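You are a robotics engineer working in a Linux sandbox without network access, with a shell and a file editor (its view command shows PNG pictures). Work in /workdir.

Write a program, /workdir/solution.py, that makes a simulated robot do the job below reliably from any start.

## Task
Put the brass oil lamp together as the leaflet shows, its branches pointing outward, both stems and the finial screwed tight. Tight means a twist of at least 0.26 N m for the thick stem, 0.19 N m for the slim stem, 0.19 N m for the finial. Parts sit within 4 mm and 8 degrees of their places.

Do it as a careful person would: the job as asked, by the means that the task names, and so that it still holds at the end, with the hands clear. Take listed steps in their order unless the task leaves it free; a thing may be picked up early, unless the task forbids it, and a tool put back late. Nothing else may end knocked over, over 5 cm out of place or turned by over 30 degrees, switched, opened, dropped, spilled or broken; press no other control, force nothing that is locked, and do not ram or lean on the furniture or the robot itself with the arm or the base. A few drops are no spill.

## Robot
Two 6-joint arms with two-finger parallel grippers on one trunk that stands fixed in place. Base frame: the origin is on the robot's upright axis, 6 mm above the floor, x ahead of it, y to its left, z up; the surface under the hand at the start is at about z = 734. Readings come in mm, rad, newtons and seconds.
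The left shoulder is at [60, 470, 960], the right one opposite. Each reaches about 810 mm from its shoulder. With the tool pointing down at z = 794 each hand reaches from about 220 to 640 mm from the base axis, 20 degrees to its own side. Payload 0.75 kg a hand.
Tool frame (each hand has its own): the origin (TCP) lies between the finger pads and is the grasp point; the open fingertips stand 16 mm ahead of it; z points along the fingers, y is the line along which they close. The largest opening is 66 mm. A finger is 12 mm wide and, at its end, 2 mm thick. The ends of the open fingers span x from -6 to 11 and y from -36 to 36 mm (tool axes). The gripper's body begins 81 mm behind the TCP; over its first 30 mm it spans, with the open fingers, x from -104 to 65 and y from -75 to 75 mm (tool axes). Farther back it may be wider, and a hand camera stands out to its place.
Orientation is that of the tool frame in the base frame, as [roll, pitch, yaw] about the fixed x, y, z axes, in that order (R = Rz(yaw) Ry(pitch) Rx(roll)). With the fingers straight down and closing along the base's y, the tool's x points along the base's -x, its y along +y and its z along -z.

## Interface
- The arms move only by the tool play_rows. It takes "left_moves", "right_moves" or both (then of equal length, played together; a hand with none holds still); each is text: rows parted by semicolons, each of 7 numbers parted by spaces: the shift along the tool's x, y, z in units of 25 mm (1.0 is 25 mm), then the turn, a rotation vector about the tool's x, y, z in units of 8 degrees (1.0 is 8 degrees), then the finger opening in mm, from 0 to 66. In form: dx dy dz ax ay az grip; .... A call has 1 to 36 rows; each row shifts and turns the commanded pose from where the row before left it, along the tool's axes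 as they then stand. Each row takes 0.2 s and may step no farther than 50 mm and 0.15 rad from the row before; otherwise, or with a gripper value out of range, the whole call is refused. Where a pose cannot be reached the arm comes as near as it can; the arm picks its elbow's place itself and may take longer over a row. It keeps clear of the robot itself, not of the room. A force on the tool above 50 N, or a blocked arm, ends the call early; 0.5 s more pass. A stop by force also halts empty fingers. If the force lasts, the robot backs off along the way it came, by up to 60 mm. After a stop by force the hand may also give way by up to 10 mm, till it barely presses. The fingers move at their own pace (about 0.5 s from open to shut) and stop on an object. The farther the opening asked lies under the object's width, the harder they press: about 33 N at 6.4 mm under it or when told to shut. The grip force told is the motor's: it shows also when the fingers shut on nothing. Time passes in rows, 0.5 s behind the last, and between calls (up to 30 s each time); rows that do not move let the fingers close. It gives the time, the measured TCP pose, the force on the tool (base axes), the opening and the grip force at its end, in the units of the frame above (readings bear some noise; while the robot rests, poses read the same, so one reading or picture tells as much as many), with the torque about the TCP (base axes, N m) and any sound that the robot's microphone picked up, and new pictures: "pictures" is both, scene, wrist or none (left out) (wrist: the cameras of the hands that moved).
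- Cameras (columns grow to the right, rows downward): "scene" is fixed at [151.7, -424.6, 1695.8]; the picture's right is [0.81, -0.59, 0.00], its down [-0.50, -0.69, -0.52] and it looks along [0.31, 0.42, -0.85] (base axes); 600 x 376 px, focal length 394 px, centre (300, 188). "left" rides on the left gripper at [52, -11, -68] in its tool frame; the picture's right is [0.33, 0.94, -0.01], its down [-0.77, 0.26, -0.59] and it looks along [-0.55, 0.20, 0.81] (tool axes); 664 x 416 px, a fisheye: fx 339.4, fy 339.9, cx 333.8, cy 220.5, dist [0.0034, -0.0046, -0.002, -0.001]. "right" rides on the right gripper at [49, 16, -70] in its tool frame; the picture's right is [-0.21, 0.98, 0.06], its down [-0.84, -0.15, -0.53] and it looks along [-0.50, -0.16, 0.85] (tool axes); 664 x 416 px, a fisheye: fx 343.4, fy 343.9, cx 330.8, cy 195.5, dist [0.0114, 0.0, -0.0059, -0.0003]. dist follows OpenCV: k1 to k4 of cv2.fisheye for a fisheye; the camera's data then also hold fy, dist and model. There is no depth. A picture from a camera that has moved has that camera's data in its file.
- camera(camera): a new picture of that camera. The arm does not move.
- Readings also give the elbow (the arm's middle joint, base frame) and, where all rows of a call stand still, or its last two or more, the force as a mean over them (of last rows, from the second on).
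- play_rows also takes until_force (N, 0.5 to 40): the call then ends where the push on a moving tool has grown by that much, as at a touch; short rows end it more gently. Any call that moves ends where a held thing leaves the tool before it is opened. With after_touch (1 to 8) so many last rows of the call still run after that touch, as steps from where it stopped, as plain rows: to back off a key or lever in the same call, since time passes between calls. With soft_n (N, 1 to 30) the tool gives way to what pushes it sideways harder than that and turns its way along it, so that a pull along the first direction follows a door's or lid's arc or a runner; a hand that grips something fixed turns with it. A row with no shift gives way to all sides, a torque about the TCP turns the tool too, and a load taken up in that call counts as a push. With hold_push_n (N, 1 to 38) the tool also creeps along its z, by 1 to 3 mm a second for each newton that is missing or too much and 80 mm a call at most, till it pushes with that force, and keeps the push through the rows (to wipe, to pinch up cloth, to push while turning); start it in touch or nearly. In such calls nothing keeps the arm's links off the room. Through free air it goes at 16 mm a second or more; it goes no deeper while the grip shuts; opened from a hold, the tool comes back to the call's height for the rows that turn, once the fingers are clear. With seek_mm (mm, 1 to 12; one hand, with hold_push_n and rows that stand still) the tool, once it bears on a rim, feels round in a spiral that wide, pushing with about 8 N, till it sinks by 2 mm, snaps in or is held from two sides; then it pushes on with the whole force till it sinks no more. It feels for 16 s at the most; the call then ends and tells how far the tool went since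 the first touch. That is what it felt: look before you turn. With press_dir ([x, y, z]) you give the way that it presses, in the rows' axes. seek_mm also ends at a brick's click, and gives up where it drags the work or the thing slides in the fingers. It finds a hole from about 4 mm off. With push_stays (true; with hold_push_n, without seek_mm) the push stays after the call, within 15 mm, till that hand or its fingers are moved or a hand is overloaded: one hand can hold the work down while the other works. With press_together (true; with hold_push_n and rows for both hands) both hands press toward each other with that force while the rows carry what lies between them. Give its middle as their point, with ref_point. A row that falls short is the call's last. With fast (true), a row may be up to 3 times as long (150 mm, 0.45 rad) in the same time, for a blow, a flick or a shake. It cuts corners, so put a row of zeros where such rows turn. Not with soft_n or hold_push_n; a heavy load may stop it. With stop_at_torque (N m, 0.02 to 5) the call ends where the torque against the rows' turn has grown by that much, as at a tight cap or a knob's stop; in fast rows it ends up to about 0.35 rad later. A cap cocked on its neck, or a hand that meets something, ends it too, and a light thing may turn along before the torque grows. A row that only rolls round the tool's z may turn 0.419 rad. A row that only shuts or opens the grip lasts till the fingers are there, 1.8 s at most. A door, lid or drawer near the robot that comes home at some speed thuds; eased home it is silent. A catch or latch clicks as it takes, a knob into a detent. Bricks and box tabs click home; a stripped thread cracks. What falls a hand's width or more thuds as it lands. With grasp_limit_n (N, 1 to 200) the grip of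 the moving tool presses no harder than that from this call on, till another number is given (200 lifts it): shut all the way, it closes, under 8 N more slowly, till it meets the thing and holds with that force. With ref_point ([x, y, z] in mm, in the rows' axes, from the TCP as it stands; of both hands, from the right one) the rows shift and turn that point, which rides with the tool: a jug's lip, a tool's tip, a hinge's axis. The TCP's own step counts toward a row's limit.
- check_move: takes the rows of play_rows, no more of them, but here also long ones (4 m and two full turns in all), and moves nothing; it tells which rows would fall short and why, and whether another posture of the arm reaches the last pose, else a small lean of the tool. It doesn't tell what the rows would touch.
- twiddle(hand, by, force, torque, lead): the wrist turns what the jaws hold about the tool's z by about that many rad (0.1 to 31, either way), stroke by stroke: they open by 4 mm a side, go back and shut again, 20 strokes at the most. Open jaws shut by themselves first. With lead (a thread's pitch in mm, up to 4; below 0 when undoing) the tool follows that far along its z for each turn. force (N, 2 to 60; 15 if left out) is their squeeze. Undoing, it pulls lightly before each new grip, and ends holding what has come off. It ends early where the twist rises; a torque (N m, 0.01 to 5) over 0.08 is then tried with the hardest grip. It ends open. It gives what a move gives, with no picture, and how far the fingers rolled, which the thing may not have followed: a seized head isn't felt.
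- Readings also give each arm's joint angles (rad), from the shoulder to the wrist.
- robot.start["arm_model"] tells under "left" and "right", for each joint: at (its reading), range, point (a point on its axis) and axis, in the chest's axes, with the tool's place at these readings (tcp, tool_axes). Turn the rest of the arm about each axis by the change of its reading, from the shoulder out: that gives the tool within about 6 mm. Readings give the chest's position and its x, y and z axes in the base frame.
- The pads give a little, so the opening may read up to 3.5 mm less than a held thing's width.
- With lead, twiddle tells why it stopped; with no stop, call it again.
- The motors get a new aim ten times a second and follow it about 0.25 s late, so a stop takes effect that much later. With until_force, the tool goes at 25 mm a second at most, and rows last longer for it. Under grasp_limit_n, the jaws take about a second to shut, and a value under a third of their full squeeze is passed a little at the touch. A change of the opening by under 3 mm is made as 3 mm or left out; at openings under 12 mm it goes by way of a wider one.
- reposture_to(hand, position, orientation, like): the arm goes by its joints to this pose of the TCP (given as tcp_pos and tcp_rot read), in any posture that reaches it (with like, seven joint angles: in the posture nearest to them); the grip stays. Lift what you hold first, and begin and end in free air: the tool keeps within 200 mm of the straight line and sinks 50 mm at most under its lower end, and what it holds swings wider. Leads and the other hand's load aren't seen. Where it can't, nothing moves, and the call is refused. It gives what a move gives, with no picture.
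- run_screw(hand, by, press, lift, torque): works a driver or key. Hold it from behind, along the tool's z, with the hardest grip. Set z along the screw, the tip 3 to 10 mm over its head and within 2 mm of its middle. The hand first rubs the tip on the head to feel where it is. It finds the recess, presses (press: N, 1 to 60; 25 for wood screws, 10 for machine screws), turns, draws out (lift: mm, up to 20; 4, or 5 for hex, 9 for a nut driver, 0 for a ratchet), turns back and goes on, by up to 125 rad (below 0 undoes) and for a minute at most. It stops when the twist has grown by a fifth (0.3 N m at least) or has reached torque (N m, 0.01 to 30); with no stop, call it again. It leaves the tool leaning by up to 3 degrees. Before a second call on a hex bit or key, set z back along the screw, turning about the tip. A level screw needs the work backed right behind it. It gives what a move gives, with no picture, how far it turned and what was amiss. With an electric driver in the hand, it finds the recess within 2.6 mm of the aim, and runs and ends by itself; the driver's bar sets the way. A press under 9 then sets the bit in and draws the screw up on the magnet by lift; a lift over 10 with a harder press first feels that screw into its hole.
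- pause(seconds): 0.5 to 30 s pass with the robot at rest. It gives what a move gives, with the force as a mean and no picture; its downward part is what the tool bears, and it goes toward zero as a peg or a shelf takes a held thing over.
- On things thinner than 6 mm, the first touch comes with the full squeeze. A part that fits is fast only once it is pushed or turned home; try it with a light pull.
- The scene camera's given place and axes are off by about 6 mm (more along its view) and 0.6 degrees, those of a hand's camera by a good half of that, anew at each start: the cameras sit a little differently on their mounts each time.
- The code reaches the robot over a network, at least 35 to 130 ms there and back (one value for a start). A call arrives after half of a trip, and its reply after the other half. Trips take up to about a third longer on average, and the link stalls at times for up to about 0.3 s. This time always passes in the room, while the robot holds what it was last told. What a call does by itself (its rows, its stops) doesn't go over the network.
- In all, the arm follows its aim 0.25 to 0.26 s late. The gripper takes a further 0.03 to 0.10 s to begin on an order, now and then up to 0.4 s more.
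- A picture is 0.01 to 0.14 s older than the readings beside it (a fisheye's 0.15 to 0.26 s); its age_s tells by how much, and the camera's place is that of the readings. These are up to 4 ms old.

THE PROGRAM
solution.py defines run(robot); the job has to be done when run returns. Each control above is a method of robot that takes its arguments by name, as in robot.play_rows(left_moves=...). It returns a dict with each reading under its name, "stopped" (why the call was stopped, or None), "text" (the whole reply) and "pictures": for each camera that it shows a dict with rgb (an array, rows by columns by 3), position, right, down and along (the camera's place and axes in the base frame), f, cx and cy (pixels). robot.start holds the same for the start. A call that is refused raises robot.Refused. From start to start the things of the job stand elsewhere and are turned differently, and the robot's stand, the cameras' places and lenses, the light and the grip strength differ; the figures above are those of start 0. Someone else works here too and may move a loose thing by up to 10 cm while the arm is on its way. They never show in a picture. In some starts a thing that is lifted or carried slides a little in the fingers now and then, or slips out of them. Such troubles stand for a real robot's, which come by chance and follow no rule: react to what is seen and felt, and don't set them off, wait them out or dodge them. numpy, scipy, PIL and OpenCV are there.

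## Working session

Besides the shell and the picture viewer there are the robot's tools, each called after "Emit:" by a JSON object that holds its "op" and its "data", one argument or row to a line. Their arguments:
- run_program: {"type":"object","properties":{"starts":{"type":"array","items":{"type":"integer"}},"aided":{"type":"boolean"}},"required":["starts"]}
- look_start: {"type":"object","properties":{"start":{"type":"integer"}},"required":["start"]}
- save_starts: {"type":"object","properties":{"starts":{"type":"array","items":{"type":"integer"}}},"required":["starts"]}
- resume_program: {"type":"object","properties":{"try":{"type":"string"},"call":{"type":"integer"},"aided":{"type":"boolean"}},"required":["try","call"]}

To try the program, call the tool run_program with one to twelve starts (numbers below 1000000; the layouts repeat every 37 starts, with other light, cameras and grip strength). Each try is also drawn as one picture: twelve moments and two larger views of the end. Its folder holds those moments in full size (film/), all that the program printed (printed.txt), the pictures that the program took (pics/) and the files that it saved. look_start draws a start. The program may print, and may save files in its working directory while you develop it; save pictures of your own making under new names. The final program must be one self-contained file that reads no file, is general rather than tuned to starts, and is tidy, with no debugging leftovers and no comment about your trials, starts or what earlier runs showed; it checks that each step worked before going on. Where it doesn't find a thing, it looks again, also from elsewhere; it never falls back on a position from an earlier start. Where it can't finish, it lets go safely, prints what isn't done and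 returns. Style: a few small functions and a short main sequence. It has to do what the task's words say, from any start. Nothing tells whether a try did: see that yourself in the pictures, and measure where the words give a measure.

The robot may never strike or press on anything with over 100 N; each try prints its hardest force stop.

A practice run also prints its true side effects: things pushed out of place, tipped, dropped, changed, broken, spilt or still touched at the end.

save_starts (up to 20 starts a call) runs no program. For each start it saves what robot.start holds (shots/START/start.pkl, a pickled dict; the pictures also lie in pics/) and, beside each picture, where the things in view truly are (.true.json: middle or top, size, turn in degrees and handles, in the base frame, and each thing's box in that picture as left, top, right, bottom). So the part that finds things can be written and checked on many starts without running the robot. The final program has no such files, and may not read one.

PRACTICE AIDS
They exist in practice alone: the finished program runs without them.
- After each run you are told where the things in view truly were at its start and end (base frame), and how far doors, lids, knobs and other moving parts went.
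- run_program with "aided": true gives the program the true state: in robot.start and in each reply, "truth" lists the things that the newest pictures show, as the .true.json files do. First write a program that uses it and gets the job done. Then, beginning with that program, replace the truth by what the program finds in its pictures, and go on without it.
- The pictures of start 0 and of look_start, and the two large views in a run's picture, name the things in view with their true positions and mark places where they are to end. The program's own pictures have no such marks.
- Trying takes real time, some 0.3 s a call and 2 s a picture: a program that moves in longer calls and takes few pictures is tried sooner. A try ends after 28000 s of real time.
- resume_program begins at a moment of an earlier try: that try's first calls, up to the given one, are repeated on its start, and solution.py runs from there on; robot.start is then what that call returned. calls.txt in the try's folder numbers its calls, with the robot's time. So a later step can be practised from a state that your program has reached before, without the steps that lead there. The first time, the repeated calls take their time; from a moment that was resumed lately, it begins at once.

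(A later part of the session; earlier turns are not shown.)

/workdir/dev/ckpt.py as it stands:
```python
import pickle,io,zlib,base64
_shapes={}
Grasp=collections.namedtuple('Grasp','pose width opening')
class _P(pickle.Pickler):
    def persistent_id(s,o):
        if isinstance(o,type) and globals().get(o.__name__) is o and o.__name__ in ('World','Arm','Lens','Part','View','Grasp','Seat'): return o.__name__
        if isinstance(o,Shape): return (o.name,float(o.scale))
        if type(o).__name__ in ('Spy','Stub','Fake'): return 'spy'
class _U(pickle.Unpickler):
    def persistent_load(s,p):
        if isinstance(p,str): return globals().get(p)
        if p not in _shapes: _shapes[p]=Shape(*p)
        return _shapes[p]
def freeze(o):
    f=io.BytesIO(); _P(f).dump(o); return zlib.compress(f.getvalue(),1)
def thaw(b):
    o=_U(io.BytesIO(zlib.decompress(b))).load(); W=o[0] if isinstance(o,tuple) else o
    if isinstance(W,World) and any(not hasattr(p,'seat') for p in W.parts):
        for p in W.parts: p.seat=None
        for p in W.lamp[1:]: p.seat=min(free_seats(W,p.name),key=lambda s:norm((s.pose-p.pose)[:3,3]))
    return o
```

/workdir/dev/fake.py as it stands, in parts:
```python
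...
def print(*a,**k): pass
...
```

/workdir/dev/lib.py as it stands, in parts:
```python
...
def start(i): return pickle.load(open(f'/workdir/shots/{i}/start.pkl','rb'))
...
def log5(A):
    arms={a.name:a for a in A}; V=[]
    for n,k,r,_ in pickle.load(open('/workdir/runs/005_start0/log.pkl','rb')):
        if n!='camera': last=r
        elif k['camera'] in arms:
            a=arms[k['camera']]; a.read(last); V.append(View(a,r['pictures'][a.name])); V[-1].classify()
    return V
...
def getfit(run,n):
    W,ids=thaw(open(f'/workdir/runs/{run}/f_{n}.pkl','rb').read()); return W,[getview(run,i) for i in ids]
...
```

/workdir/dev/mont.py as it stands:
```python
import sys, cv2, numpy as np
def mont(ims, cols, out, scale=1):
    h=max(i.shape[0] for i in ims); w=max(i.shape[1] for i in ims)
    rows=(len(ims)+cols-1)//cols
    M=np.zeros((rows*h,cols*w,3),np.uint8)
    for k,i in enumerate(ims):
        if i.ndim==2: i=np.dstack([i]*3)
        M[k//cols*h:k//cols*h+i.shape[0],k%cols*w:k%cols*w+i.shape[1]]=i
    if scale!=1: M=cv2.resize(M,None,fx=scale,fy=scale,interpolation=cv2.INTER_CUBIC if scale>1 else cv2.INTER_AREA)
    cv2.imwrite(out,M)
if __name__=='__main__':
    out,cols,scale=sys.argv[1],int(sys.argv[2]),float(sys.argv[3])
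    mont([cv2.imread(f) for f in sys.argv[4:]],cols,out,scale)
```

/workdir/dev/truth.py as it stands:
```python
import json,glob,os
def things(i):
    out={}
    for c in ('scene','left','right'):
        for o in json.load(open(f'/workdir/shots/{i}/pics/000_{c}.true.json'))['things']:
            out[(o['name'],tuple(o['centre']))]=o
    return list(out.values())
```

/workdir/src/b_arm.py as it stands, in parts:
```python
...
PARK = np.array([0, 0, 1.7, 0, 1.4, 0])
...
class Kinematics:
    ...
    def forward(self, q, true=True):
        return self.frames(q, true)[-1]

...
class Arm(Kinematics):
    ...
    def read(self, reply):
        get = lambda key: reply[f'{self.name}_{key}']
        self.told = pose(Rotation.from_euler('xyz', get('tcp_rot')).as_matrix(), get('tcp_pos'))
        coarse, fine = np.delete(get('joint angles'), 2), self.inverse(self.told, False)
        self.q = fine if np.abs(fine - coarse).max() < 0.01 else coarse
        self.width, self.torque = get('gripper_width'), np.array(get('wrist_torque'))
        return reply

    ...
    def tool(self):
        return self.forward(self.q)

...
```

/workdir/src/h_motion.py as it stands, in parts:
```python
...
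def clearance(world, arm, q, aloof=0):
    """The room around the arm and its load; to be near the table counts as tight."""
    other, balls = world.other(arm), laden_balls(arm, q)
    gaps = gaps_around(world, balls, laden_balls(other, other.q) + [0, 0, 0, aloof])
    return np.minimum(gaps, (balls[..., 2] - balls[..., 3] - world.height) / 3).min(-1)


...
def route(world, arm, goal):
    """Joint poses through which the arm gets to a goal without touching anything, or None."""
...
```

Emit:
{"op": "run_program", "data": {
  "starts": [1,4,5,9],
  "aided": true
}}

```text
start 1: the program ran to its end; ended at 1546 s after 896 calls; force stops 0; side effects: none; picture: runs/029_start1/film.png
truly, at the start (base frame, mm): lamp foot middle [564.0, -11.0, 777.0], turned 11.0 degrees; drip dish middle [515.0, 240.0, 767.0], turned 100.0 degrees; lamp hub middle [646.0, 365.0, 770.0], turned -82.0 degrees; spouted oil dish middle [347.0, 302.0, 767.0], turned -3.0 degrees; lamp branch middle [619.0, -368.0, 763.0], turned 162.0 degrees; oil cup middle [393.0, -267.0, 774.0], turned 2.0 degrees; lamp branch middle [444.0, -465.0, 776.0], turned 9.0 degrees; oil cup middle [517.0, -249.0, 774.0], turned -108.0 degrees; lamp branch middle [462.0, -411.0, 764.0], turned 164.0 degrees; oil cup middle [531.0, -361.0, 774.0], turned 128.0 degrees; lamp branch middle [381.0, -341.0, 764.0], turned -27.0 degrees; oil cup middle [628.0, -438.0, 774.0], turned 77.0 degrees; thick stem middle [445.0, 341.0, 776.0], turned 14.0 degrees; slim stem middle [386.0, 375.0, 771.0], turned 8.0 degrees; finial middle [334.0, 207.0, 769.0], turned -61.0 degrees; stem board middle [501.0, 277.0, 756.0], turned -97.0 degrees
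truly, at the end (base frame, mm): lamp foot middle [388.0, 77.0, 777.0], turned 33.0 degrees; drip dish middle [388.0, 78.0, 791.0], turned -69.0 degrees; lamp hub middle [387.0, 77.0, 871.0], turned 171.0 degrees; spouted oil dish middle [346.0, 303.0, 767.0], turned -3.0 degrees; lamp branch middle [619.0, -368.0, 763.0], turned 162.0 degrees; oil cup middle [393.0, -267.0, 774.0], turned 2.0 degrees; lamp branch middle [378.0, 17.0, 882.0], turned -99.0 degrees; oil cup middle [517.0, -249.0, 774.0], turned -108.0 degrees; lamp branch middle [462.0, -411.0, 764.0], turned 164.0 degrees; oil cup middle [531.0, -361.0, 774.0], turned 128.0 degrees; lamp branch middle [543.0, 301.0, 776.0], turned -158.0 degrees; oil cup middle [628.0, -438.0, 774.0], turned 77.0 degrees; thick stem middle [388.0, 77.0, 846.0], turned -141.0 degrees; slim stem middle [388.0, 77.0, 934.0], turned -131.0 degrees; finial middle [333.0, 207.0, 769.0], turned -61.0 degrees; stem board middle [499.0, 279.0, 756.0], turned -96.0 degrees
.    0.    0.  ] off [ 2.99  2.28 37.46  0.01 -0.  ] like 0.82 0.86 lamp [385.75  76.53 743.77]
743    creep -0.1,-0.5,0.4 -0.7,0.1,0.5
751   sunk [-1.04  0.09 -0.01] lean 17
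755   in hand [ 0.17 -0.08 -0.64  0.   -0.    0.  ] off [-0.4  -1.6   1.7  -0.01  0.  ] like 0.47 0.81 lamp [386.43  75.26 742.61]
766   inspect branch [ 0.37 -0.9   0.52 -0.01  0.   -0.02] 0.76 lamp [386.05  75.31 743.4 ]
== 766 branch t=1319 real=1406
773   confirm <branch [ 375.6 -341.5  763.8] tilt 91.1> 0.85 0.89
777   confirm <branch [ 375.4 -341.5  763.8] tilt 90.8> 0.89 0.95
785    creep 0.0,-0.1,4.5 0.0,0.0,-0.9
786   seize right <branch [ 375.4 -341.5  763.8] tilt 90.8> width 12.6 11.7 tool z [ 0.04 -0.01 -1.  ] at [72. 11. -5.]
794   confirm <branch [510.5  16.3 855.5] tilt 47.1> 0.88 0.75
797   confirm <branch [510.6  16.3 855.4] tilt 47.7> 0.85 0.74
805    creep -0.9,2.4,3.7 -0.7,-0.6,-0.8
806   seize left <branch [510.6  16.3 855.4] tilt 47.7> width 8.1 7.8 tool z [ 0.22 -0.71 -0.67] at [18.  0. 25.]
822   in hand [ 1.78 -0.28  0.23 -0.01  0.01  0.02] off [ 0.02  0.35 37.71  0.   -0.02] like 0.71 0.95 lamp [384.69  77.97 744.12]
827    creep 0.8,0.3,5.0 0.8,0.7,-0.4
831   sunk [ 0.04 -0.13  9.  ] lean 2
835   in hand [-1.77  0.23 -0.6  -0.01  0.02 -0.01] off [-1.15  1.58  9.12 -0.02 -0.03] like 0.50 0.77 lamp [385.34  76.5  744.08]
843   in hand [ 0.07 -0.14 -0.43 -0.01 -0.   -0.  ] off [-0.88  3.36 -0.08 -0.02 -0.03] like 0.39 -0.11 lamp [385.64  76.25 744.22]
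branch: the branch or its seat is not where it was; trying again
   at 843 ['mount', 'insert', 'sight']
== 843 branch t=1458 real=1598
848   in hand [ 0.34  0.23  0.14 -0.01 -0.03 -0.  ]
854   set down [-0.54 -2.19  0.24]
866    creep -0.4,-0.1,2.7 -0.1,-0.2,1.8
867   seize left <slim stem [385.4  76.4 934.6] tilt 0.1> width 26.6 26.3 tool z [ 0. -0. -1.] at [ 0. -0. 62.]
877   turned 0.41 1.3331893365515177
883   confirm <branch [539.7 296.8 776.1] tilt 8.1> 0.96 0.94
886   confirm <branch [539.8 297.1 776.1] tilt 8.2> 0.97 0.96
894    creep 0.2,0.1,4.1 0.4,-0.3,0.2
895   seize left <branch [539.8 297.1 776.1] tilt 8.2> width 8.1 7.8 tool z [ 0.13  0.05 -0.99] at [18.  0. 25.]
  >> 896 play_rows stopped in row 6 (left hand): the held thing left the tool; the commanded pose is now the measured one
branch: stopped in row 6 (left hand): the held thing left the tool; the commanded pose is now the measured one; trying again
   at 896 ['mount', 'fetch', 'pick', 'retreat', 'slide', 'follow', 'play']
END 896 1545.8 1695

start 4: the program ran to its end; ended at 2191 s after 1362 calls; force stops 0; side effects: lamp cup3 is still touched; picture: runs/029_start4/film.png
truly, at the start (base frame, mm): lamp foot middle [464.0, 30.0, 769.0], turned 153.0 degrees; drip dish middle [593.0, -185.0, 759.0], turned 114.0 degrees; lamp hub middle [475.0, -345.0, 761.0], turned -112.0 degrees; spouted oil dish middle [610.0, -319.0, 759.0], turned -149.0 degrees; lamp branch middle [696.0, 291.0, 756.0], turned -51.0 degrees; oil cup middle [430.0, 394.0, 765.0], turned 115.0 degrees; lamp branch middle [436.0, 297.0, 754.0], turned -141.0 degrees; oil cup middle [554.0, 327.0, 765.0], turned 158.0 degrees; lamp branch middle [480.0, 240.0, 756.0], turned 93.0 degrees; oil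 cup middle [529.0, -445.0, 754.0], turned 67.0 degrees; lamp branch middle [637.0, 352.0, 756.0], turned -83.0 degrees; oil cup middle [699.0, 368.0, 765.0], turned -79.0 degrees; thick stem middle [396.0, -255.0, 768.0], turned -20.0 degrees; slim stem middle [504.0, 430.0, 763.0], turned -24.0 degrees; finial middle [392.0, -374.0, 777.0], turned 67.0 degrees; stem board middle [483.0, -287.0, 748.0], turned -85.0 degrees
truly, at the end (base frame, mm): lamp foot middle [395.0, -103.0, 769.0], turned 70.0 degrees; drip dish middle [396.0, -104.0, 782.0], turned 121.0 degrees; lamp hub middle [396.0, -103.0, 859.0], turned 170.0 degrees; spouted oil dish middle [612.0, -324.0, 759.0], turned -147.0 degrees; lamp branch middle [454.0, -114.0, 870.0], turned -10.0 degrees; oil cup middle [412.0, -8.0, 895.0], turned -177.0 degrees; lamp branch middle [337.0, -93.0, 870.0], turned 170.0 degrees; oil cup middle [300.0, -87.0, 895.0], turned 138.0 degrees; lamp branch middle [385.0, -162.0, 870.0], turned -100.0 degrees; oil cup middle [530.0, -449.0, 754.0], turned 70.0 degrees; lamp branch middle [406.0, -45.0, 870.0], turned 80.0 degrees; oil cup middle [552.0, -10.0, 901.0], turned -53.0 degrees; thick stem middle [395.0, -103.0, 836.0], turned -124.0 degrees; slim stem middle [395.0, -103.0, 921.0], turned 61.0 degrees; finial middle [397.0, -389.0, 777.0], turned 70.0 degrees; oil lamp leaflet middle [855.0, 28.0, 870.0], turned -96.0 degrees
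6 -105.8   736.15]
1195    creep 0.2,0.5,1.5 -0.0,0.4,-0.2
1198   sunk [ 1.56 -0.6  10.11] lean 92
1202   in hand [ 0.37 -0.   -0.14 -0.01 -0.03  0.  ] off [ 0.15 -1.13  9.59 -0.04  0.01] like 0.94 0.00 lamp [ 397.69 -105.19  736.42]
1210   in hand [ 0.13  0.07 -0.79 -0.01 -0.02 -0.01] off [ 0.32 -2.38 -0.34 -0.04 -0.02] like 0.94 0.00 lamp [ 397.23 -105.73  736.61]
1221   inspect branch [ 0.41 -0.35 -0.02  0.01 -0.01 -0.01] 0.92 lamp [ 397.27 -105.04  736.75]
== 1221 cup t=1932 real=2396
1228   confirm <cup [447.2 385.4 764.1] tilt 0.0> 0.83 0.68
1232   confirm <cup [447.1 385.2 764. ] tilt 0.0> 0.9 0.91
1240    creep -1.8,0.1,3.3 -1.7,0.0,-1.0
1241   seize left <cup [447.1 385.2 764. ] tilt 0.0> width 43.6 44.3 tool z [-0.1  -0.33 -0.94] at [ 0.  0. 33.]
1253   in hand [ 0.4   0.8  -1.56 -0.    0.01  0.  ] off [ 3.31  0.67 26.6   0.02 -0.  ] like 0.93 0.87 lamp [ 398.02 -105.15  736.46]
1259    creep 0.2,0.2,2.2 -0.1,0.3,0.5
1263   sunk [-0.63  0.94 -1.98] lean 25
1267   in hand [ 0.08 -0.44 -0.15  0.01  0.02 -0.  ] off [-0.12  1.26 -1.25  0.03 -0.01] like 0.95 0.91 lamp [ 398.64 -105.98  736.39]
1277   inspect cup [ 0.61  0.61 -0.58  0.01 -0.   -0.  ] 0.93 lamp [ 397.55 -106.03  737.16]
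== 1277 cup t=2028 real=2501
1284   confirm <cup [571.7 321.7 764.7] tilt 0.0> 0.93 0.83
1288   confirm <cup [571.9 321.7 764.4] tilt 0.0> 0.94 0.92
1297    creep -1.3,-0.1,2.7 -2.0,0.1,-0.6
1298   seize left <cup [571.9 321.7 764.4] tilt 0.0> width 43.6 44.3 tool z [ 0.15 -0.31 -0.94] at [-0.  0. 33.]
1309   in hand [ 1.74 -0.03 -1.57  0.01 -0.01 -0.01] off [ 3.73  2.64 29.43 -0.02 -0.01] like 0.96 0.97 lamp [ 397.89 -105.68  736.39]
1314    creep -1.4,-1.1,4.7 -0.2,-0.9,0.7
1318   sunk [-0.97 -0.16 -2.21] lean 23
1322   in hand [-1.01  0.35  0.86 -0.    0.03  0.  ] off [-0.08 -0.3  -1.12  0.02  0.02] like 0.79 0.94 lamp [ 398.09 -106.07  736.61]
1332   inspect cup [-0.09  0.05 -0.59 -0.   -0.02  0.  ] 0.86 lamp [ 398.76 -105.15  736.47]
== 1332 cup t=2119 real=2608
1339   confirm <cup [716.1 365.3 763.9] tilt 0.0> 0.95 0.93
1342   confirm <cup [716.4 365.5 763.7] tilt 0.0> 0.96 0.89
1350    creep -2.6,-0.0,3.6 1.4,-0.8,0.2
1351   seize left <cup [716.4 365.5 763.7] tilt 0.0> width 43.8 44.3 tool z [ 0.34 -0.02 -0.94] at [-2.  0. 37.]
1359   confirm <cup [554.8 -13.  900.5] tilt 42.9> 0.97 0.96
1362   confirm <cup [554.6 -13.2 900.4] tilt 42.0> 0.98 0.92
cup: out of reach; trying again
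   at 1362 ['mount', 'hand_over', 'seize', 'close_on', 'slide']
END 1362 2190.6 2699

start 5: the program ran to its end; ended at 2392 s after 1449 calls; force stops 1, the hardest at 67 N; side effects: none; picture: runs/029_start5/film.png
truly, at the start (base frame, mm): lamp foot middle [514.0, -37.0, 770.0], turned 32.0 degrees; drip dish middle [407.0, -420.0, 760.0], turned 43.0 degrees; lamp hub middle [630.0, -386.0, 763.0], turned -93.0 degrees; spouted oil dish middle [421.0, -269.0, 760.0], turned 168.0 degrees; lamp branch middle [669.0, -392.0, 765.0], turned -136.0 degrees; oil cup middle [566.0, 355.0, 767.0], turned 167.0 degrees; lamp branch middle [450.0, 375.0, 769.0], turned -135.0 degrees; oil cup middle [475.0, 312.0, 767.0], turned 21.0 degrees; lamp branch middle [412.0, 444.0, 755.0], turned 94.0 degrees; oil cup middle [371.0, 240.0, 767.0], turned 86.0 degrees; lamp branch middle [602.0, -411.0, 769.0], turned 110.0 degrees; oil cup middle [290.0, 329.0, 767.0], turned -99.0 degrees; thick stem middle [333.0, 275.0, 769.0], turned 87.0 degrees; slim stem middle [522.0, -351.0, 764.0], turned -81.0 degrees; finial middle [343.0, 141.0, 749.0], turned 106.0 degrees; branch board middle [433.0, 332.0, 759.0], turned 101.0 degrees
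truly, at the end (base frame, mm): lamp foot middle [392.0, -90.0, 770.0], turned 10.0 degrees; drip dish middle [392.0, -90.0, 784.0], turned -34.0 degrees; lamp hub middle [391.0, -91.0, 863.0], turned 12.0 degrees; spouted oil dish middle [390.0, -89.0, 959.0], turned -157.0 degrees; lamp branch middle [332.0, -103.0, 874.0], turned -168.0 degrees; oil cup middle [488.0, -71.0, 900.0], turned 42.0 degrees; lamp branch middle [379.0, -31.0, 874.0], turned 102.0 degrees; oil cup middle [371.0, 6.0, 900.0], turned 130.0 degrees; lamp branch middle [451.0, -78.0, 874.0], turned 12.0 degrees; oil cup middle [294.0, -110.0, 900.0], turned -52.0 degrees; lamp branch middle [403.0, -150.0, 874.0], turned -78.0 degrees; oil cup middle [411.0, -188.0, 900.0], turned -83.0 degrees; thick stem middle [392.0, -90.0, 839.0], turned 2.0 degrees; slim stem middle [392.0, -90.0, 927.0], turned -140.0 degrees; finial middle [343.0, 141.0, 749.0], turned 106.0 degrees; stem board middle [498.0, -329.0, 749.0], turned 95.0 degrees
302   seize left <cup [291.8 325.6 765.4] tilt 0.0> width 44.9 45.4 tool z [ 0.  0. -1.] at [-2.  1. 33.]
1310   confirm <cup [404.9 153.9 833.6] tilt 20.2> 0.92 0.84
1313   confirm <cup [405.  154.  833.5] tilt 20.3> 0.96 0.94
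1322    creep -3.0,-2.5,1.3 0.5,0.9,0.5
1323   seize right <cup [405.  154.  833.5] tilt 20.3> width 44.1 45.4 tool z [ 0.77  0.55 -0.31] at [-4. -6. 24.]
cup: there is no free way; trying again
   at 1327 ['mount', 'insert', 'come_to', 'travel']
== 1327 cup t=2188 real=2516
1331   in hand [ 0.41  0.02 -0.43  0.   -0.01  0.01]
1336   set down [-1.04 -1.24 -0.68]
1345   confirm <cup [ 544.9 -269.9  765.6] tilt 60.9> 0.93 0.94
1348   confirm <cup [ 544.9 -269.5  766.4] tilt 60.6> 0.94 0.85
1356    creep 0.1,-3.6,1.8 -0.2,0.2,-0.9
1357   seize right <cup [ 544.9 -269.5  766.4] tilt 60.6> width 44.0 45.4 tool z [-0.16  0.86 -0.49] at [-1. -2. 33.]
1370   in hand [ 1.95  0.96 -0.33 -0.02 -0.04 -0.  ] off [-0.3  -1.92 29.37 -0.05  0.01] like 0.76 0.88 lamp [390.55 -95.82 736.28]
1376    creep -0.3,0.3,2.4 0.7,0.2,0.0
1380   sunk [-0.05 -0.74 -1.59] lean 2
1384   in hand [-0.42 -1.9  -0.31 -0.03 -0.01  0.  ] off [-0.21  0.47 -0.5  -0.   -0.02] like 0.84 0.72 lamp [390.55 -94.12 736.54]
1395   inspect cup [ 0.13  1.48 -0.83  0.   -0.01  0.  ] 0.89 lamp [390.84 -93.47 736.55]
== 1395 spouted dish t=2305 real=2667
1401   confirm <spouted dish [ 417.9 -275.   758.8] tilt 0.0> 0.84 0.79
1404   confirm <spouted dish [ 417.9 -275.1  758.5] tilt 0.0> 0.91 0.79
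1413    creep 0.0,-0.2,3.3 -0.1,-0.3,0.5
1414   seize right <spouted dish [ 417.9 -275.1  758.5] tilt 0.0> width 27.4 27.5 tool z [-0. -0. -1.] at [-1. -2. 24.]
1426   in hand [-0.82 -0.53  0.12 -0.    0.02 -0.01] off [ 2.51 -0.39 42.97  0.01 -0.01] like 0.96 0.78 lamp [390.36 -94.84 736.08]
1432    creep 0.1,0.4,1.4 0.2,0.5,-2.7
1440   sunk [ 0.08  0.37 -2.78] lean 2
1444   in hand [-0.13 -0.06  0.15  0.    0.   -0.02] off [ 0.43 -0.2  -3.21 -0.    0.  ] like 0.79 0.88 lamp [389.73 -93.98 736.27]
  >> 1449 play_rows stops so far: 1, the hardest at 67 N | stopped in row 5 (left hand): the force on the tool passed its limit at 67 N (the readings are from after the stop); the commanded pose is now the measured one
spouted dish: stopped in row 5 (left hand): the force on the tool passed its limit at 67 N (the readings are from after the stop); the commanded pose is now the measured one; trying again
   at 1449 ['secure', 'inspect', 'park', 'travel', 'go', 'follow', 'play']
END 1449 2391.9 2780

start 9: the program ran to its end; ended at 45 s after 25 calls; force stops 0; side effects: none; picture: runs/029_start9/film.png
truly, at the start (base frame, mm): lamp foot middle [623.0, -134.0, 777.0], turned -43.0 degrees; drip dish middle [703.0, 240.0, 766.0], turned -97.0 degrees; lamp hub middle [500.0, 134.0, 770.0], turned -27.0 degrees; spouted oil dish middle [630.0, 77.0, 767.0], turned 28.0 degrees; lamp branch middle [467.0, -408.0, 764.0], turned -168.0 degrees; oil cup middle [385.0, -556.0, 773.0], turned 24.0 degrees; lamp branch middle [492.0, -495.0, 786.0], turned 96.0 degrees; oil cup middle [538.0, -481.0, 773.0], turned -78.0 degrees; lamp branch middle [525.0, -569.0, 772.0], turned 73.0 degrees; oil cup middle [385.0, -458.0, 773.0], turned -68.0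 degrees; lamp branch middle [655.0, -500.0, 764.0], turned 86.0 degrees; oil cup middle [619.0, -405.0, 773.0], turned 148.0 degrees; thick stem middle [496.0, 238.0, 776.0], turned -137.0 degrees; slim stem middle [414.0, 294.0, 771.0], turned 174.0 degrees; finial middle [539.0, 74.0, 769.0], turned 116.0 degrees; branch board middle [521.0, -428.0, 766.0], turned -84.0 degrees
truly, at the end (base frame, mm): lamp foot middle [623.0, -134.0, 777.0], turned -43.0 degrees; drip dish middle [703.0, 240.0, 766.0], turned -97.0 degrees; lamp hub middle [500.0, 134.0, 770.0], turned -27.0 degrees; spouted oil dish middle [630.0, 77.0, 767.0], turned 28.0 degrees; lamp branch middle [467.0, -408.0, 764.0], turned -168.0 degrees; oil cup middle [385.0, -556.0, 773.0], turned 24.0 degrees; lamp branch middle [492.0, -495.0, 786.0], turned 96.0 degrees; oil cup middle [538.0, -481.0, 773.0], turned -78.0 degrees; lamp branch middle [525.0, -569.0, 772.0], turned 73.0 degrees; oil cup middle [385.0, -458.0, 773.0], turned -68.0 degrees; lamp branch middle [655.0, -500.0, 764.0], turned 86.0 degrees; oil cup middle [619.0, -405.0, 773.0], turned 148.0 degrees; thick stem middle [496.0, 238.0, 776.0], turned -137.0 degrees; slim stem middle [414.0, 294.0, 771.0], turned 174.0 degrees; finial middle [539.0, 74.0, 769.0], turned 116.0 degrees; branch board middle [521.0, -428.0, 766.0], turned -84.0 degrees
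run:1918 > run:1847 > survey:1397 > go:265 > follow:248 lution.py", line 1847, in run
    world = survey(robot)
  File "solution.py", line 1397, in survey
    arm.go(q)
    ~~~~~~^^^
  File "solution.py", line 265, in go
    self.follow(path)
    ~~~~~~~~~~~^^^^^^
  File "solution.py", line 248, in follow
    raise Trouble('the arm is held up')
<run_path>.Trouble: the arm is held up

END 25 44.5 38
```

```bash
cd /workdir; cat > dev/tr.sh <<'E'
# tr.sh run : troubles with context
for d in /workdir/runs/$1_start*; do echo "#### $(basename $d)"; grep -B${2:-2} -A1 "trying again" $d/printed.txt | grep -v "^--" | sed 's/; the commanded pose is now the measured one//; s/  */ /g' | cut -c1-190; tail -n1 $d/printed.txt; done
E
sh dev/tr.sh 029
```

```text
#### 029_start1
107 seize left <foot [560.7 -13.5 776.2] tilt 0.0> width 7.6 7.6 tool z [ 0.85 -0.18 -0.5 ] at [-2. 1. 57.]
 >> 108 play_rows stopped in row 8 (left hand): the held thing left the tool
foot: stopped in row 8 (left hand): the held thing left the tool; trying again
 at 108 ['place_foot', 'slide', 'follow', 'play']
148 seize left <foot [540.4 -3.9 776.1] tilt 0.0> width 7.6 7.6 tool z [ 0.07 -0.86 -0.5 ] at [ 2. 1. 57.]
 >> 149 play_rows stopped in row 15 (left hand): the held thing left the tool
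foot: stopped in row 15 (left hand): the held thing left the tool; trying again
 at 149 ['place_foot', 'slide', 'follow', 'play']
517 creep 0.7,-1.2,3.5 0.1,-0.4,0.4
518 seize left <slim stem [384.7 376.5 770.9] tilt 87.8> width 33.3 26.3 tool z [-0.13 0.6 -0.79] at [-4. 1. 57.]
slim stem: the fingers missed the slim stem; trying again
 at 521 ['mount', 'fetch', 'pick', 'seize', 'close_on']
835 in hand [-1.77 0.23 -0.6 -0.01 0.02 -0.01] off [-1.15 1.58 9.12 -0.02 -0.03] like 0.50 0.77 lamp [385.34 76.5 744.08]
843 in hand [ 0.07 -0.14 -0.43 -0.01 -0. -0. ] off [-0.88 3.36 -0.08 -0.02 -0.03] like 0.39 -0.11 lamp [385.64 76.25 744.22]
branch: the branch or its seat is not where it was; trying again
 at 843 ['mount', 'insert', 'sight']
895 seize left <branch [539.8 297.1 776.1] tilt 8.2> width 8.1 7.8 tool z [ 0.13 0.05 -0.99] at [18. 0. 25.]
 >> 896 play_rows stopped in row 6 (left hand): the held thing left the tool
branch: stopped in row 6 (left hand): the held thing left the tool; trying again
 at 896 ['mount', 'fetch', 'pick', 'retreat', 'slide', 'follow', 'play']
END 896 1545.8 1695
#### 029_start4
== 200 thick stem t=318 real=332
206 confirm <thick stem [ 401.4 -253.5 767.6] tilt 89.4> -0.48 -0.57
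thick stem: the thick stem is not where it was; trying again
 at 206 ['mount', 'fetch', 'examine', 'confirm']
917 in hand [ 0.82 -0.85 -0.9 0.01 -0.05 0.02] off [ 0.97 4.1 -1.04 0.06 -0.03] like 0.89 0.40 lamp [ 397.8 -105.76 735.59]
927 in hand [-0.21 0.6 0.66 0. 0.05 -0. ] off [ 0.87 0.22 41.6 0. 0. ] like 0.81 0.91 lamp [ 397.52 -105.69 736.15]
branch: the branch has shifted in the hand; trying again
 at 927 ['mount', 'insert']
1042 creep -0.2,-0.9,7.8 3.3,-1.9,7.6
1043 seize left <branch [700.4 285.2 756.3] tilt 89.0> width 0.0 11.3 tool z [ 0.24 -0.3 -0.92] at [13. 10. 17.]
branch: the fingers missed the branch; trying again
 at 1046 ['mount', 'fetch', 'pick', 'seize', 'close_on']
1064 creep 2.5,-0.8,10.9 5.9,-1.8,10.7
1065 seize left <branch [701.5 283.5 756.6] tilt 88.4> width 0.0 11.3 tool z [ 0.35 -0.04 -0.93] at [24. 10. 16.]
branch: the fingers missed the branch; trying again
 at 1068 ['mount', 'fetch', 'pick', 'seize', 'close_on']
1359 confirm <cup [554.8 -13. 900.5] tilt 42.9> 0.97 0.96
1362 confirm <cup [554.6 -13.2 900.4] tilt 42.0> 0.98 0.92
cup: out of reach; trying again
 at 1362 ['mount', 'hand_over', 'seize', 'close_on', 'slide']
END 1362 2190.6 2699
#### 029_start5
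== 757 branch t=1226 real=1337
764 confirm <branch [ 674.1 -394.9 768. ] tilt 6.0> -0.36 -0.41
branch: the branch is not where it was; trying again
 at 764 ['mount', 'fetch', 'examine', 'confirm']
864 in hand [-0.08 -0.06 -0.27 0.01 -0.01 -0. ] off [-2.09 -0.52 11.57 0.02 -0.04] like 0.85 0.04 lamp [391.09 -92.8 736.07]
872 in hand [ 0.25 -0.54 -0.18 0.02 0.07 -0.01] off [ 0.23 -6.3 -0.4 0.01 -0.02] like 0.80 -0.17 lamp [390.85 -91.88 735.72]
branch: the branch or its seat is not where it was; trying again
 at 872 ['mount', 'insert', 'sight']
1043 sunk [-0.6 0.05 0.27] lean 2
1047 in hand [ 0.33 0.06 -1.15 -0.01 -0. 0.02] off [ 1.1 -0.26 0.89 0. 0. ] like 0.91 -0.53 lamp [390.59 -94.26 737.41]
branch: the branch or its seat is not where it was; trying again
 at 1047 ['mount', 'insert', 'sight']
1322 creep -3.0,-2.5,1.3 0.5,0.9,0.5
1323 seize right <cup [405. 154. 833.5] tilt 20.3> width 44.1 45.4 tool z [ 0.77 0.55 -0.31] at [-4. -6. 24.]
cup: there is no free way; trying again
 at 1327 ['mount', 'insert', 'come_to', 'travel']
1444 in hand [-0.13 -0.06 0.15 0. 0. -0.02] off [ 0.43 -0.2 -3.21 -0. 0. ] like 0.79 0.88 lamp [389.73 -93.98 736.27]
 >> 1449 play_rows stops so far: 1, the hardest at 67 N | stopped in row 5 (left hand): the force on the tool passed its limit at 67 N (the readings are from after the stop)
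spouted dish: stopped in row 5 (left hand): the force on the tool passed its limit at 67 N (the readings are from after the stop); trying again
 at 1449 ['secure', 'inspect', 'park', 'travel', 'go', 'follow', 'play']
END 1449 2391.9 2780
#### 029_start9
END 25 44.5 38
```

```bash
cd /workdir && for s in 1 4 5; do echo "## $s"; grep -h "tighten\|inspect\|sunk\|bench" runs/029_start$s/printed.txt | sed 's/  */ /g; s/lamp \[.*//' | cut -c1-90 | paste -sd'|' | fold -w 4000; done; grep -h stroke runs/029_start1/printed.txt | sed 's/  */ /g' | cut -c1-140
```

```text
## 1
88 bench [ 745.24 1.06 499.87 275.29 -0.12 487.51 -339.91 -0.16 0. ] 0.5450271647659072|245 sunk [ 0.1 0.18 -0.86] lean 1|260 inspect drip dish [ 0.73 -0.92 0.1 0. -0. 0. ] 0.81 |299 sunk [ 0.31 -0.54 5.58] lean 39|314 inspect thick stem [0.17 0.27 5.14 0. 0.01 0. ] 0.92 |424 tighten 8 0.33 0.11|429 tighten 18 0.51 0.11|438 inspect thick stem [-0.43 0.47 -0.54 0.01 0.01 0. ] 0.93 |485 sunk [-0.17 -0.6 0.07] lean 12|500 inspect hub [ 1.14 -1.37 -0.2 -0.01 -0.01 0. ] 0.69 |559 sunk [ 0.97 -0.35 4.58] lean 51|574 inspect slim stem [-0.01 0.38 3.87 0. -0. -0. ] 0.85 |685 tighten 8 0.3 0.1|690 tighten 18 0.27 0.1|695 tighten 30 0.27 0.1|704 inspect slim stem [-0.11 0.83 -1.53 -0.01 -0.01 -0. ] 0.75 |751 sunk [-1.04 0.09 -0.01] lean 17|766 inspect branch [ 0.37 -0.9 0.52 -0.01 0. -0.02] 0.76 |831 sunk [ 0.04 -0.13 9. ] lean 2
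## 4
88 bench [ 737.74 1.03 570.87 322.73 -0.06 483.69 -290.12 0.08 0. ] 0.5039256342490918|154 sunk [ 2.02 1.77 28.07] lean 11|186 sunk [-0.36 0.91 0.27] lean 11|200 inspect drip dish [ 0.53 0.71 0.38 -0.02 0. 0. ] 0.63 |261 sunk [2.45 1.93 9.81] lean 39|285 sunk [-0.19 0.23 4.82] lean 39|300 inspect thick stem [-0.03 0.25 4.11 -0. -0. -0. ] 0.89 |394 tighten 8 0.56 0.1|404 inspect thick stem [-0.51 0.19 -0.93 -0. -0. -0. ] 0.96 |450 sunk [ 1.37 -0.46 -0.61] lean 2|466 inspect hub [ 0.89 -0.91 -1.06 0. 0.01 0. ] 0.79 |508 sunk [-0.22 -1.55 4.36] lean 51|522 inspect slim stem [-0.27 -0.79 3.06 -0. 0. -0. ] 0.78 |631 tighten 8 0.17 0.11|636 tighten 18 0.3 0.11|641 tighten 30 -0.02 0.11|647 tighten 8 0.32 0.11|652 tighten 18 0.22 0.11|657 tighten 30 0.24 0.11|666 inspect slim stem [-0.33 0.07 -1.54 0. -0.01 -0. ] 0.91 |734 sunk [-0.07 -0.73 0.64] lean 1|762 sunk [-0.57 -0.64 0.17] lean 2|777 inspect branch [ 0.78 1.22 0.07 -0.02 -0.01 -0.01] 0.95 |820 sunk [ 1.29 -0.32 0.52] lean 90|835 inspect branch [-0.28 0.03 0.81 0.02 -0. 0.02] 0.97 |874 sunk [ 1.35 2.56 11.97] lean 91|906 sunk [-1.46 -0.78 8.24] lean 91|1009 sunk [0.69 0.63 0.43] lean 3|1023 inspect branch [ 0.13 -0.12 -0.43 -0.01 -0.01 0. ] 0.9 |1137 sunk [ 0.28 -0.99 6.37] lean 90|1169 sunk [ 0.87 -0.09 6.74] lean 91|1198 sunk [ 1.56 -0.6 10.11] lean 92|1221 inspect branch [ 0.41 -0.35 -0.02 0.01 -0.01 -0.01] 0.92 |1263 sunk [-0.63 0.94 -1.98] lean 25|1277 inspect cup [ 0.61 0.61 -0.58 0.01 -0. -0. ] 0.93 |1318 sunk [-0.97 -0.16 -2.21] lean 23|1332 inspect cup [-0.09 0.05 -0.59 -0. -0.02 0. ] 0.86 
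## 5
88 bench [ 738.49 1.06 434.55 327.28 0.19 495.58 -333.72 0.08 0. ] 0.534631793990715|179 sunk [-0.28 1.05 -0.46] lean 1|193 inspect drip dish [-0.16 0.1 0.09 0. -0.01 0. ] 0.88 |234 sunk [ 0.34 -0. 5.69] lean 60|248 inspect thick stem [ 0.19 -0.54 4.5 -0.01 0.01 -0. ] 0.9 |355 tighten 8 0.9 0.12|364 inspect thick stem [ 0.51 -0.4 -0.71 -0.02 -0.01 -0. ] 0.83 |442 sunk [-0.58 0.04 -0.23] lean 30|456 inspect hub [ 0.26 1.16 -0.26 -0. -0. 0. ] 0.67 |496 sunk [1.42 0.12 3.37] lean 79|510 inspect slim stem [ 0.46 -0.45 3.4 0. -0.01 -0. ] 0.83 |618 tighten 8 0.27 0.12|623 tighten 18 0.48 0.12|632 inspect slim stem [ 0.47 -0.31 -2.2 0.01 0. -0. ] 0.82 |675 sunk [0.57 0.44 2.93] lean 32|695 inspect branch [-0.01 0.94 0.69 -0. -0. 0.01] 0.68 |737 sunk [-0.19 -0.28 5.1 ] lean 4|757 inspect branch [ 0.27 -0.49 -0.06 -0. -0. -0.02] 0.58 |827 sunk [ 0.31 -0.54 5.89] lean 82|860 sunk [-0.08 -0.48 13.29] lean 82|926 sunk [-0.59 0.18 12.57] lean 82|950 inspect branch [-0.23 0.06 -0.19 0.01 0. -0. ] 0.97 |1043 sunk [-0.6 0.05 0.27] lean 2|1105 sunk [-0.25 0.35 0.55] lean 4|1119 inspect branch [ 0.65 0.32 0.03 -0.02 -0.01 0.01] 0.88 |1163 sunk [ 0.54 0.47 -2.34] lean 3|1177 inspect cup [ 0.36 -0.82 -0.61 0.02 0. 0. ] 0.69 |1216 sunk [-0.76 1.81 -2.01] lean 30|1230 inspect cup [-0.05 -1.6 -0.41 -0.01 0. 0. ] 0.75 |1269 sunk [ 0.53 0.73 -1.84] lean 49|1283 inspect cup [-0.49 0.31 -0.02 0.01 0.01 0. ] 0.95 |1380 sunk [-0.05 -0.74 -1.59] lean 2|1395 inspect cup [ 0.13 1.48 -0.83 0. -0.01 0. ] 0.89 |1440 sunk [ 0.08 0.37 -2.78] lean 2| at 1449 ['secure', 'inspect', 'park', 'travel', 'go', 'follow', 'play']
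331 stroke [0.1 0.12 0.1 0.07 0.1 0.12 0.03 0.09] [385.19 75.43 837.21] [1.21 0.99 1.02] 37.0
349 stroke [0.11 0.11 0.15 0.15 0.15 0.17 0.08 0.04] [385.06 75.68 838.45] [1.82 1.6 0.56] 37.5
367 stroke [0.1 0.1 0.11 0.12 0.09 0.12 0.12 0.1 ] [385.07 75.61 837.65] [0.45 0.3 1.13] 37.5
385 stroke [0.13 0.13 0.1 0.07 0.1 0.08 0.12 0.13] [385.21 75.47 837.86] [1.8 1.58 0.97] 37.0
403 stroke [0.11 0.13 0.1 0.05 0.14 0.15 0.11 0.12] [384.99 75.65 838.9 ] [0.6 0.71 1.31] 37.5
419 stroke [0.16 0.12 0.13 0.11 0.11 0.84]
591 stroke [0.11 0.06 0.04 0.06 0.1 0.12 0.08 0.11] [385.18 75.39 943.69] [0.4 0.2 1.44] 26.3
610 stroke [0.13 0.11 0.09 0.12 0.12 0.12 0.13 0.06] [385.17 75.59 944.28] [0.29 0.2 1.24] 26.9
628 stroke [0.14 0.13 0.13 0.12 0.12 0.1 0.08 0.11] [385.24 75.42 944.5 ] [0.2 0.2 1.02] 26.3
646 stroke [0.11 0.07 0.09 0.09 0.1 0.1 0.08 0.07] [385.32 75.31 942.94] [1.1 1. 1.09] 26.6
664 stroke [0.08 0.09 0.11 0.11 0.08 0.09 0.13 0.13] [385.2 75.44 943.76] [0.51 0.2 0.82] 26.9
680 stroke [0.09 0.12 0.05 0.11 0.11 0.34]
```

```bash
cd /workdir && tail -n 12 runs/029_start9/calls.txt | paste -sd' '; head -n 28 runs/029_start5/calls.txt | tail -n 15| paste -sd' '; tail -n 36 runs/029_start5/calls.txt | paste -sd' '; grep ">> 1449" runs/029_start5/printed.txt; cd dev; cat > t1.py <<'E'
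from lib import *
W=thaw(open('../runs/029_start5/t_1449.pkl','rb').read()); a=W.arms[0]; print(a.q,a.tool[:3,3],W.arms[1].q,W.arms[1].tool[:3,3])
q1=a.q
W2,V=getfit('029_start5',1444); b=W2.arms[0]; print(b.q,b.tool[:3,3]); a.q=a.goal=b.q
c=route(W,a,PARK); print(np.array(c))
P=np.linspace(a.q,c[0],12); print(clearance(W,a,P)); print(a.forward(P)[:,:3,3].round())
print(start(0)['text'])
E
python3 t1.py
```

```text
14 22.3 s camera 15 27.3 s play_rows 16 28.4 s pause 17 28.6 s camera 18 31.6 s play_rows 19 32.7 s pause 20 32.8 s camera 21 36.5 s play_rows 22 37.6 s pause 23 37.7 s camera 24 43.3 s play_rows 25 44.5 s play_rows
14 21.8 s camera 15 26.8 s play_rows 16 27.9 s pause 17 27.9 s camera 18 30.9 s play_rows 19 32.0 s pause 20 32.1 s camera 21 35.7 s play_rows 22 36.8 s pause 23 36.8 s camera 24 42.4 s play_rows 25 43.5 s pause 26 43.5 s camera 27 46.7 s play_rows 28 47.8 s pause
1414 2333.5 s play_rows 1415 2336.1 s play_rows 1416 2341.8 s play_rows 1417 2343.4 s play_rows 1418 2348.1 s play_rows 1419 2349.1 s pause 1420 2349.2 s camera 1421 2357.5 s play_rows 1422 2362.5 s play_rows 1423 2363.5 s pause 1424 2363.6 s camera 1425 2364.7 s pause 1426 2364.8 s camera 1427 2366.1 s play_rows 1428 2366.9 s play_rows 1429 2367.7 s play_rows 1430 2368.5 s play_rows 1431 2369.2 s play_rows 1432 2370.0 s play_rows 1433 2370.8 s play_rows 1434 2371.6 s play_rows 1435 2372.4 s play_rows 1436 2373.1 s play_rows 1437 2373.9 s play_rows 1438 2374.7 s play_rows 1439 2375.5 s play_rows 1440 2376.4 s play_rows 1441 2377.5 s pause 1442 2377.6 s camera 1443 2378.7 s pause 1444 2378.8 s camera 1445 2379.9 s play_rows 1446 2381.1 s play_rows 1447 2382.7 s play_rows 1448 2390.6 s play_rows 1449 2391.9 s play_rows
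  >> 1449 play_rows stops so far: 1, the hardest at 67 N | stopped in row 5 (left hand): the force on the tool passed its limit at 67 N (the readings are from after the stop); the commanded pose is now the measured one
[-0.3   0.23  1.65 -1.58  1.29 -0.57] [ 441.61  797.3  1117.7 ] [ 0.86  0.51  1.02 -0.01  1.59  1.96] [ 388.29  -95.74 1002.64]
[ 1.46  0.73  1.55 -2.04  1.34 -1.11] [308.34 -58.61 980.15]
[[ 0.95 -0.04  1.8  -0.91  1.5  -0.34]
 [-0.63  0.29  1.6  -1.71  1.21 -0.63]
 [ 0.    0.    1.7   0.    1.4   0.  ]]
[25.68 28.39 36.96 30.87 36.96 36.96 36.96 36.96 36.96 36.96 36.96 36.96]
[[ 308.  -59.  980.]
 [ 337.  -26.  999.]
 [ 360.    9. 1015.]
 [ 379.   45. 1028.]
 [ 393.   81. 1040.]
 [ 403.  117. 1049.]
 [ 408.  152. 1056.]
 [ 409.  185. 1062.]
 [ 406.  216. 1067.]
 [ 399.  245. 1070.]
 [ 390.  270. 1073.]
 [ 378.  293. 1075.]]
clock: 0.0
left_tcp_pos: [404.4, 208.8, 1000.6]
left_tcp_rot: [3.13, -0.017, 3.137]
left_contact_force: [-0.2, 0.3, -1.1]
left_wrist_torque: [0.05, 0.02, -0.01]
left_gripper_width: 65.9
left_gripper_force: 0.0
left_joint angles: [0.649, 0.272, 0.0, 1.407, 0.0, 1.485, 0.644]
left_elbow: [170.1, 386.1, 1233.1]
right_tcp_pos: [338.5, -97.3, 1028.5]
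right_tcp_rot: [-3.124, -0.014, -3.133]
right_contact_force: [-0.3, 0.7, 0.4]
right_wrist_torque: [-0.02, 0.03, -0.04]
right_gripper_width: 65.9
right_gripper_force: 0.1
right_joint angles: [0.929, 0.394, 0.0, 1.129, 0.002, 1.642, 0.92]
right_elbow: [162.1, -334.0, 1214.0]
chest position: [0.1, 0.1, 960.0]
chest axes: [[1.0, -0.0001, 0.0], [0.0001, 1.0, 0.0], [0.0, 0.0, 1.0]]
```

View /workdir/runs/029_start5/film.png

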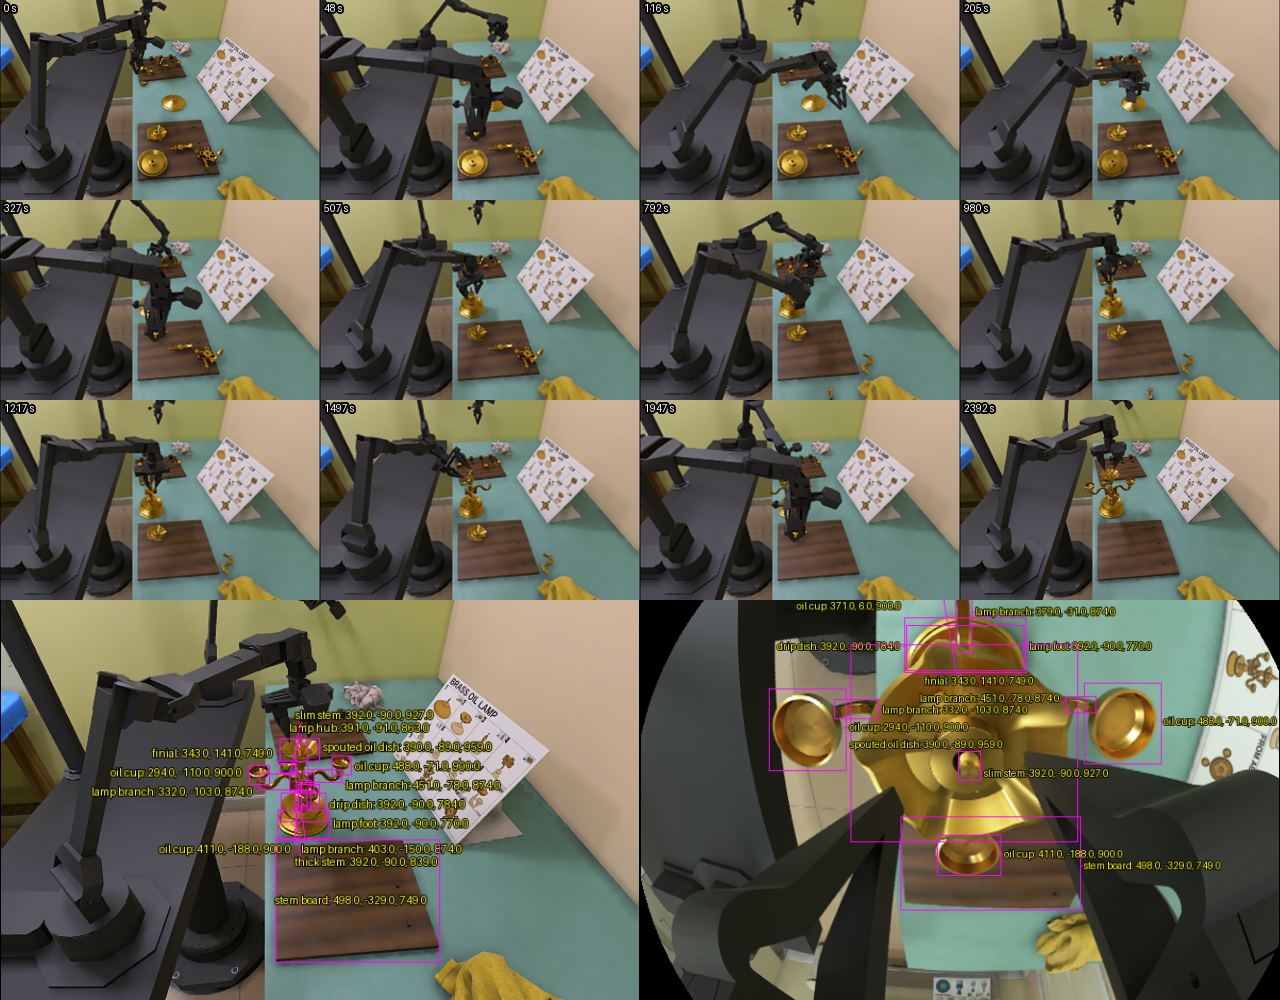

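```bash
cd /workdir/dev; cat mont.py; cat > t1.py <<'E'
from lib import *
ims=[]
for i in range(25):
    im=start(i)['pictures']['scene']['rgb'][...,::-1].copy(); im=cv2.resize(im,(360,226),interpolation=cv2.INTER_AREA); cv2.putText(im,str(i),(5,20),0,.7,(255,255,255),2); ims.append(im)
cv2.imwrite('../tmp/sf.png',np.vstack([np.hstack(ims[k:k+5]) for k in range(0,25,5)]))
E
python3 t1.py
```

```text
import sys, cv2, numpy as np
def mont(ims, cols, out, scale=1):
    h=max(i.shape[0] for i in ims); w=max(i.shape[1] for i in ims)
    rows=(len(ims)+cols-1)//cols
    M=np.zeros((rows*h,cols*w,3),np.uint8)
    for k,i in enumerate(ims):
        if i.ndim==2: i=np.dstack([i]*3)
        M[k//cols*h:k//cols*h+i.shape[0],k%cols*w:k%cols*w+i.shape[1]]=i
    if scale!=1: M=cv2.resize(M,None,fx=scale,fy=scale,interpolation=cv2.INTER_CUBIC if scale>1 else cv2.INTER_AREA)
    cv2.imwrite(out,M)
if __name__=='__main__':
    out,cols,scale=sys.argv[1],int(sys.argv[2]),float(sys.argv[3])
    mont([cv2.imread(f) for f in sys.argv[4:]],cols,out,scale)
```

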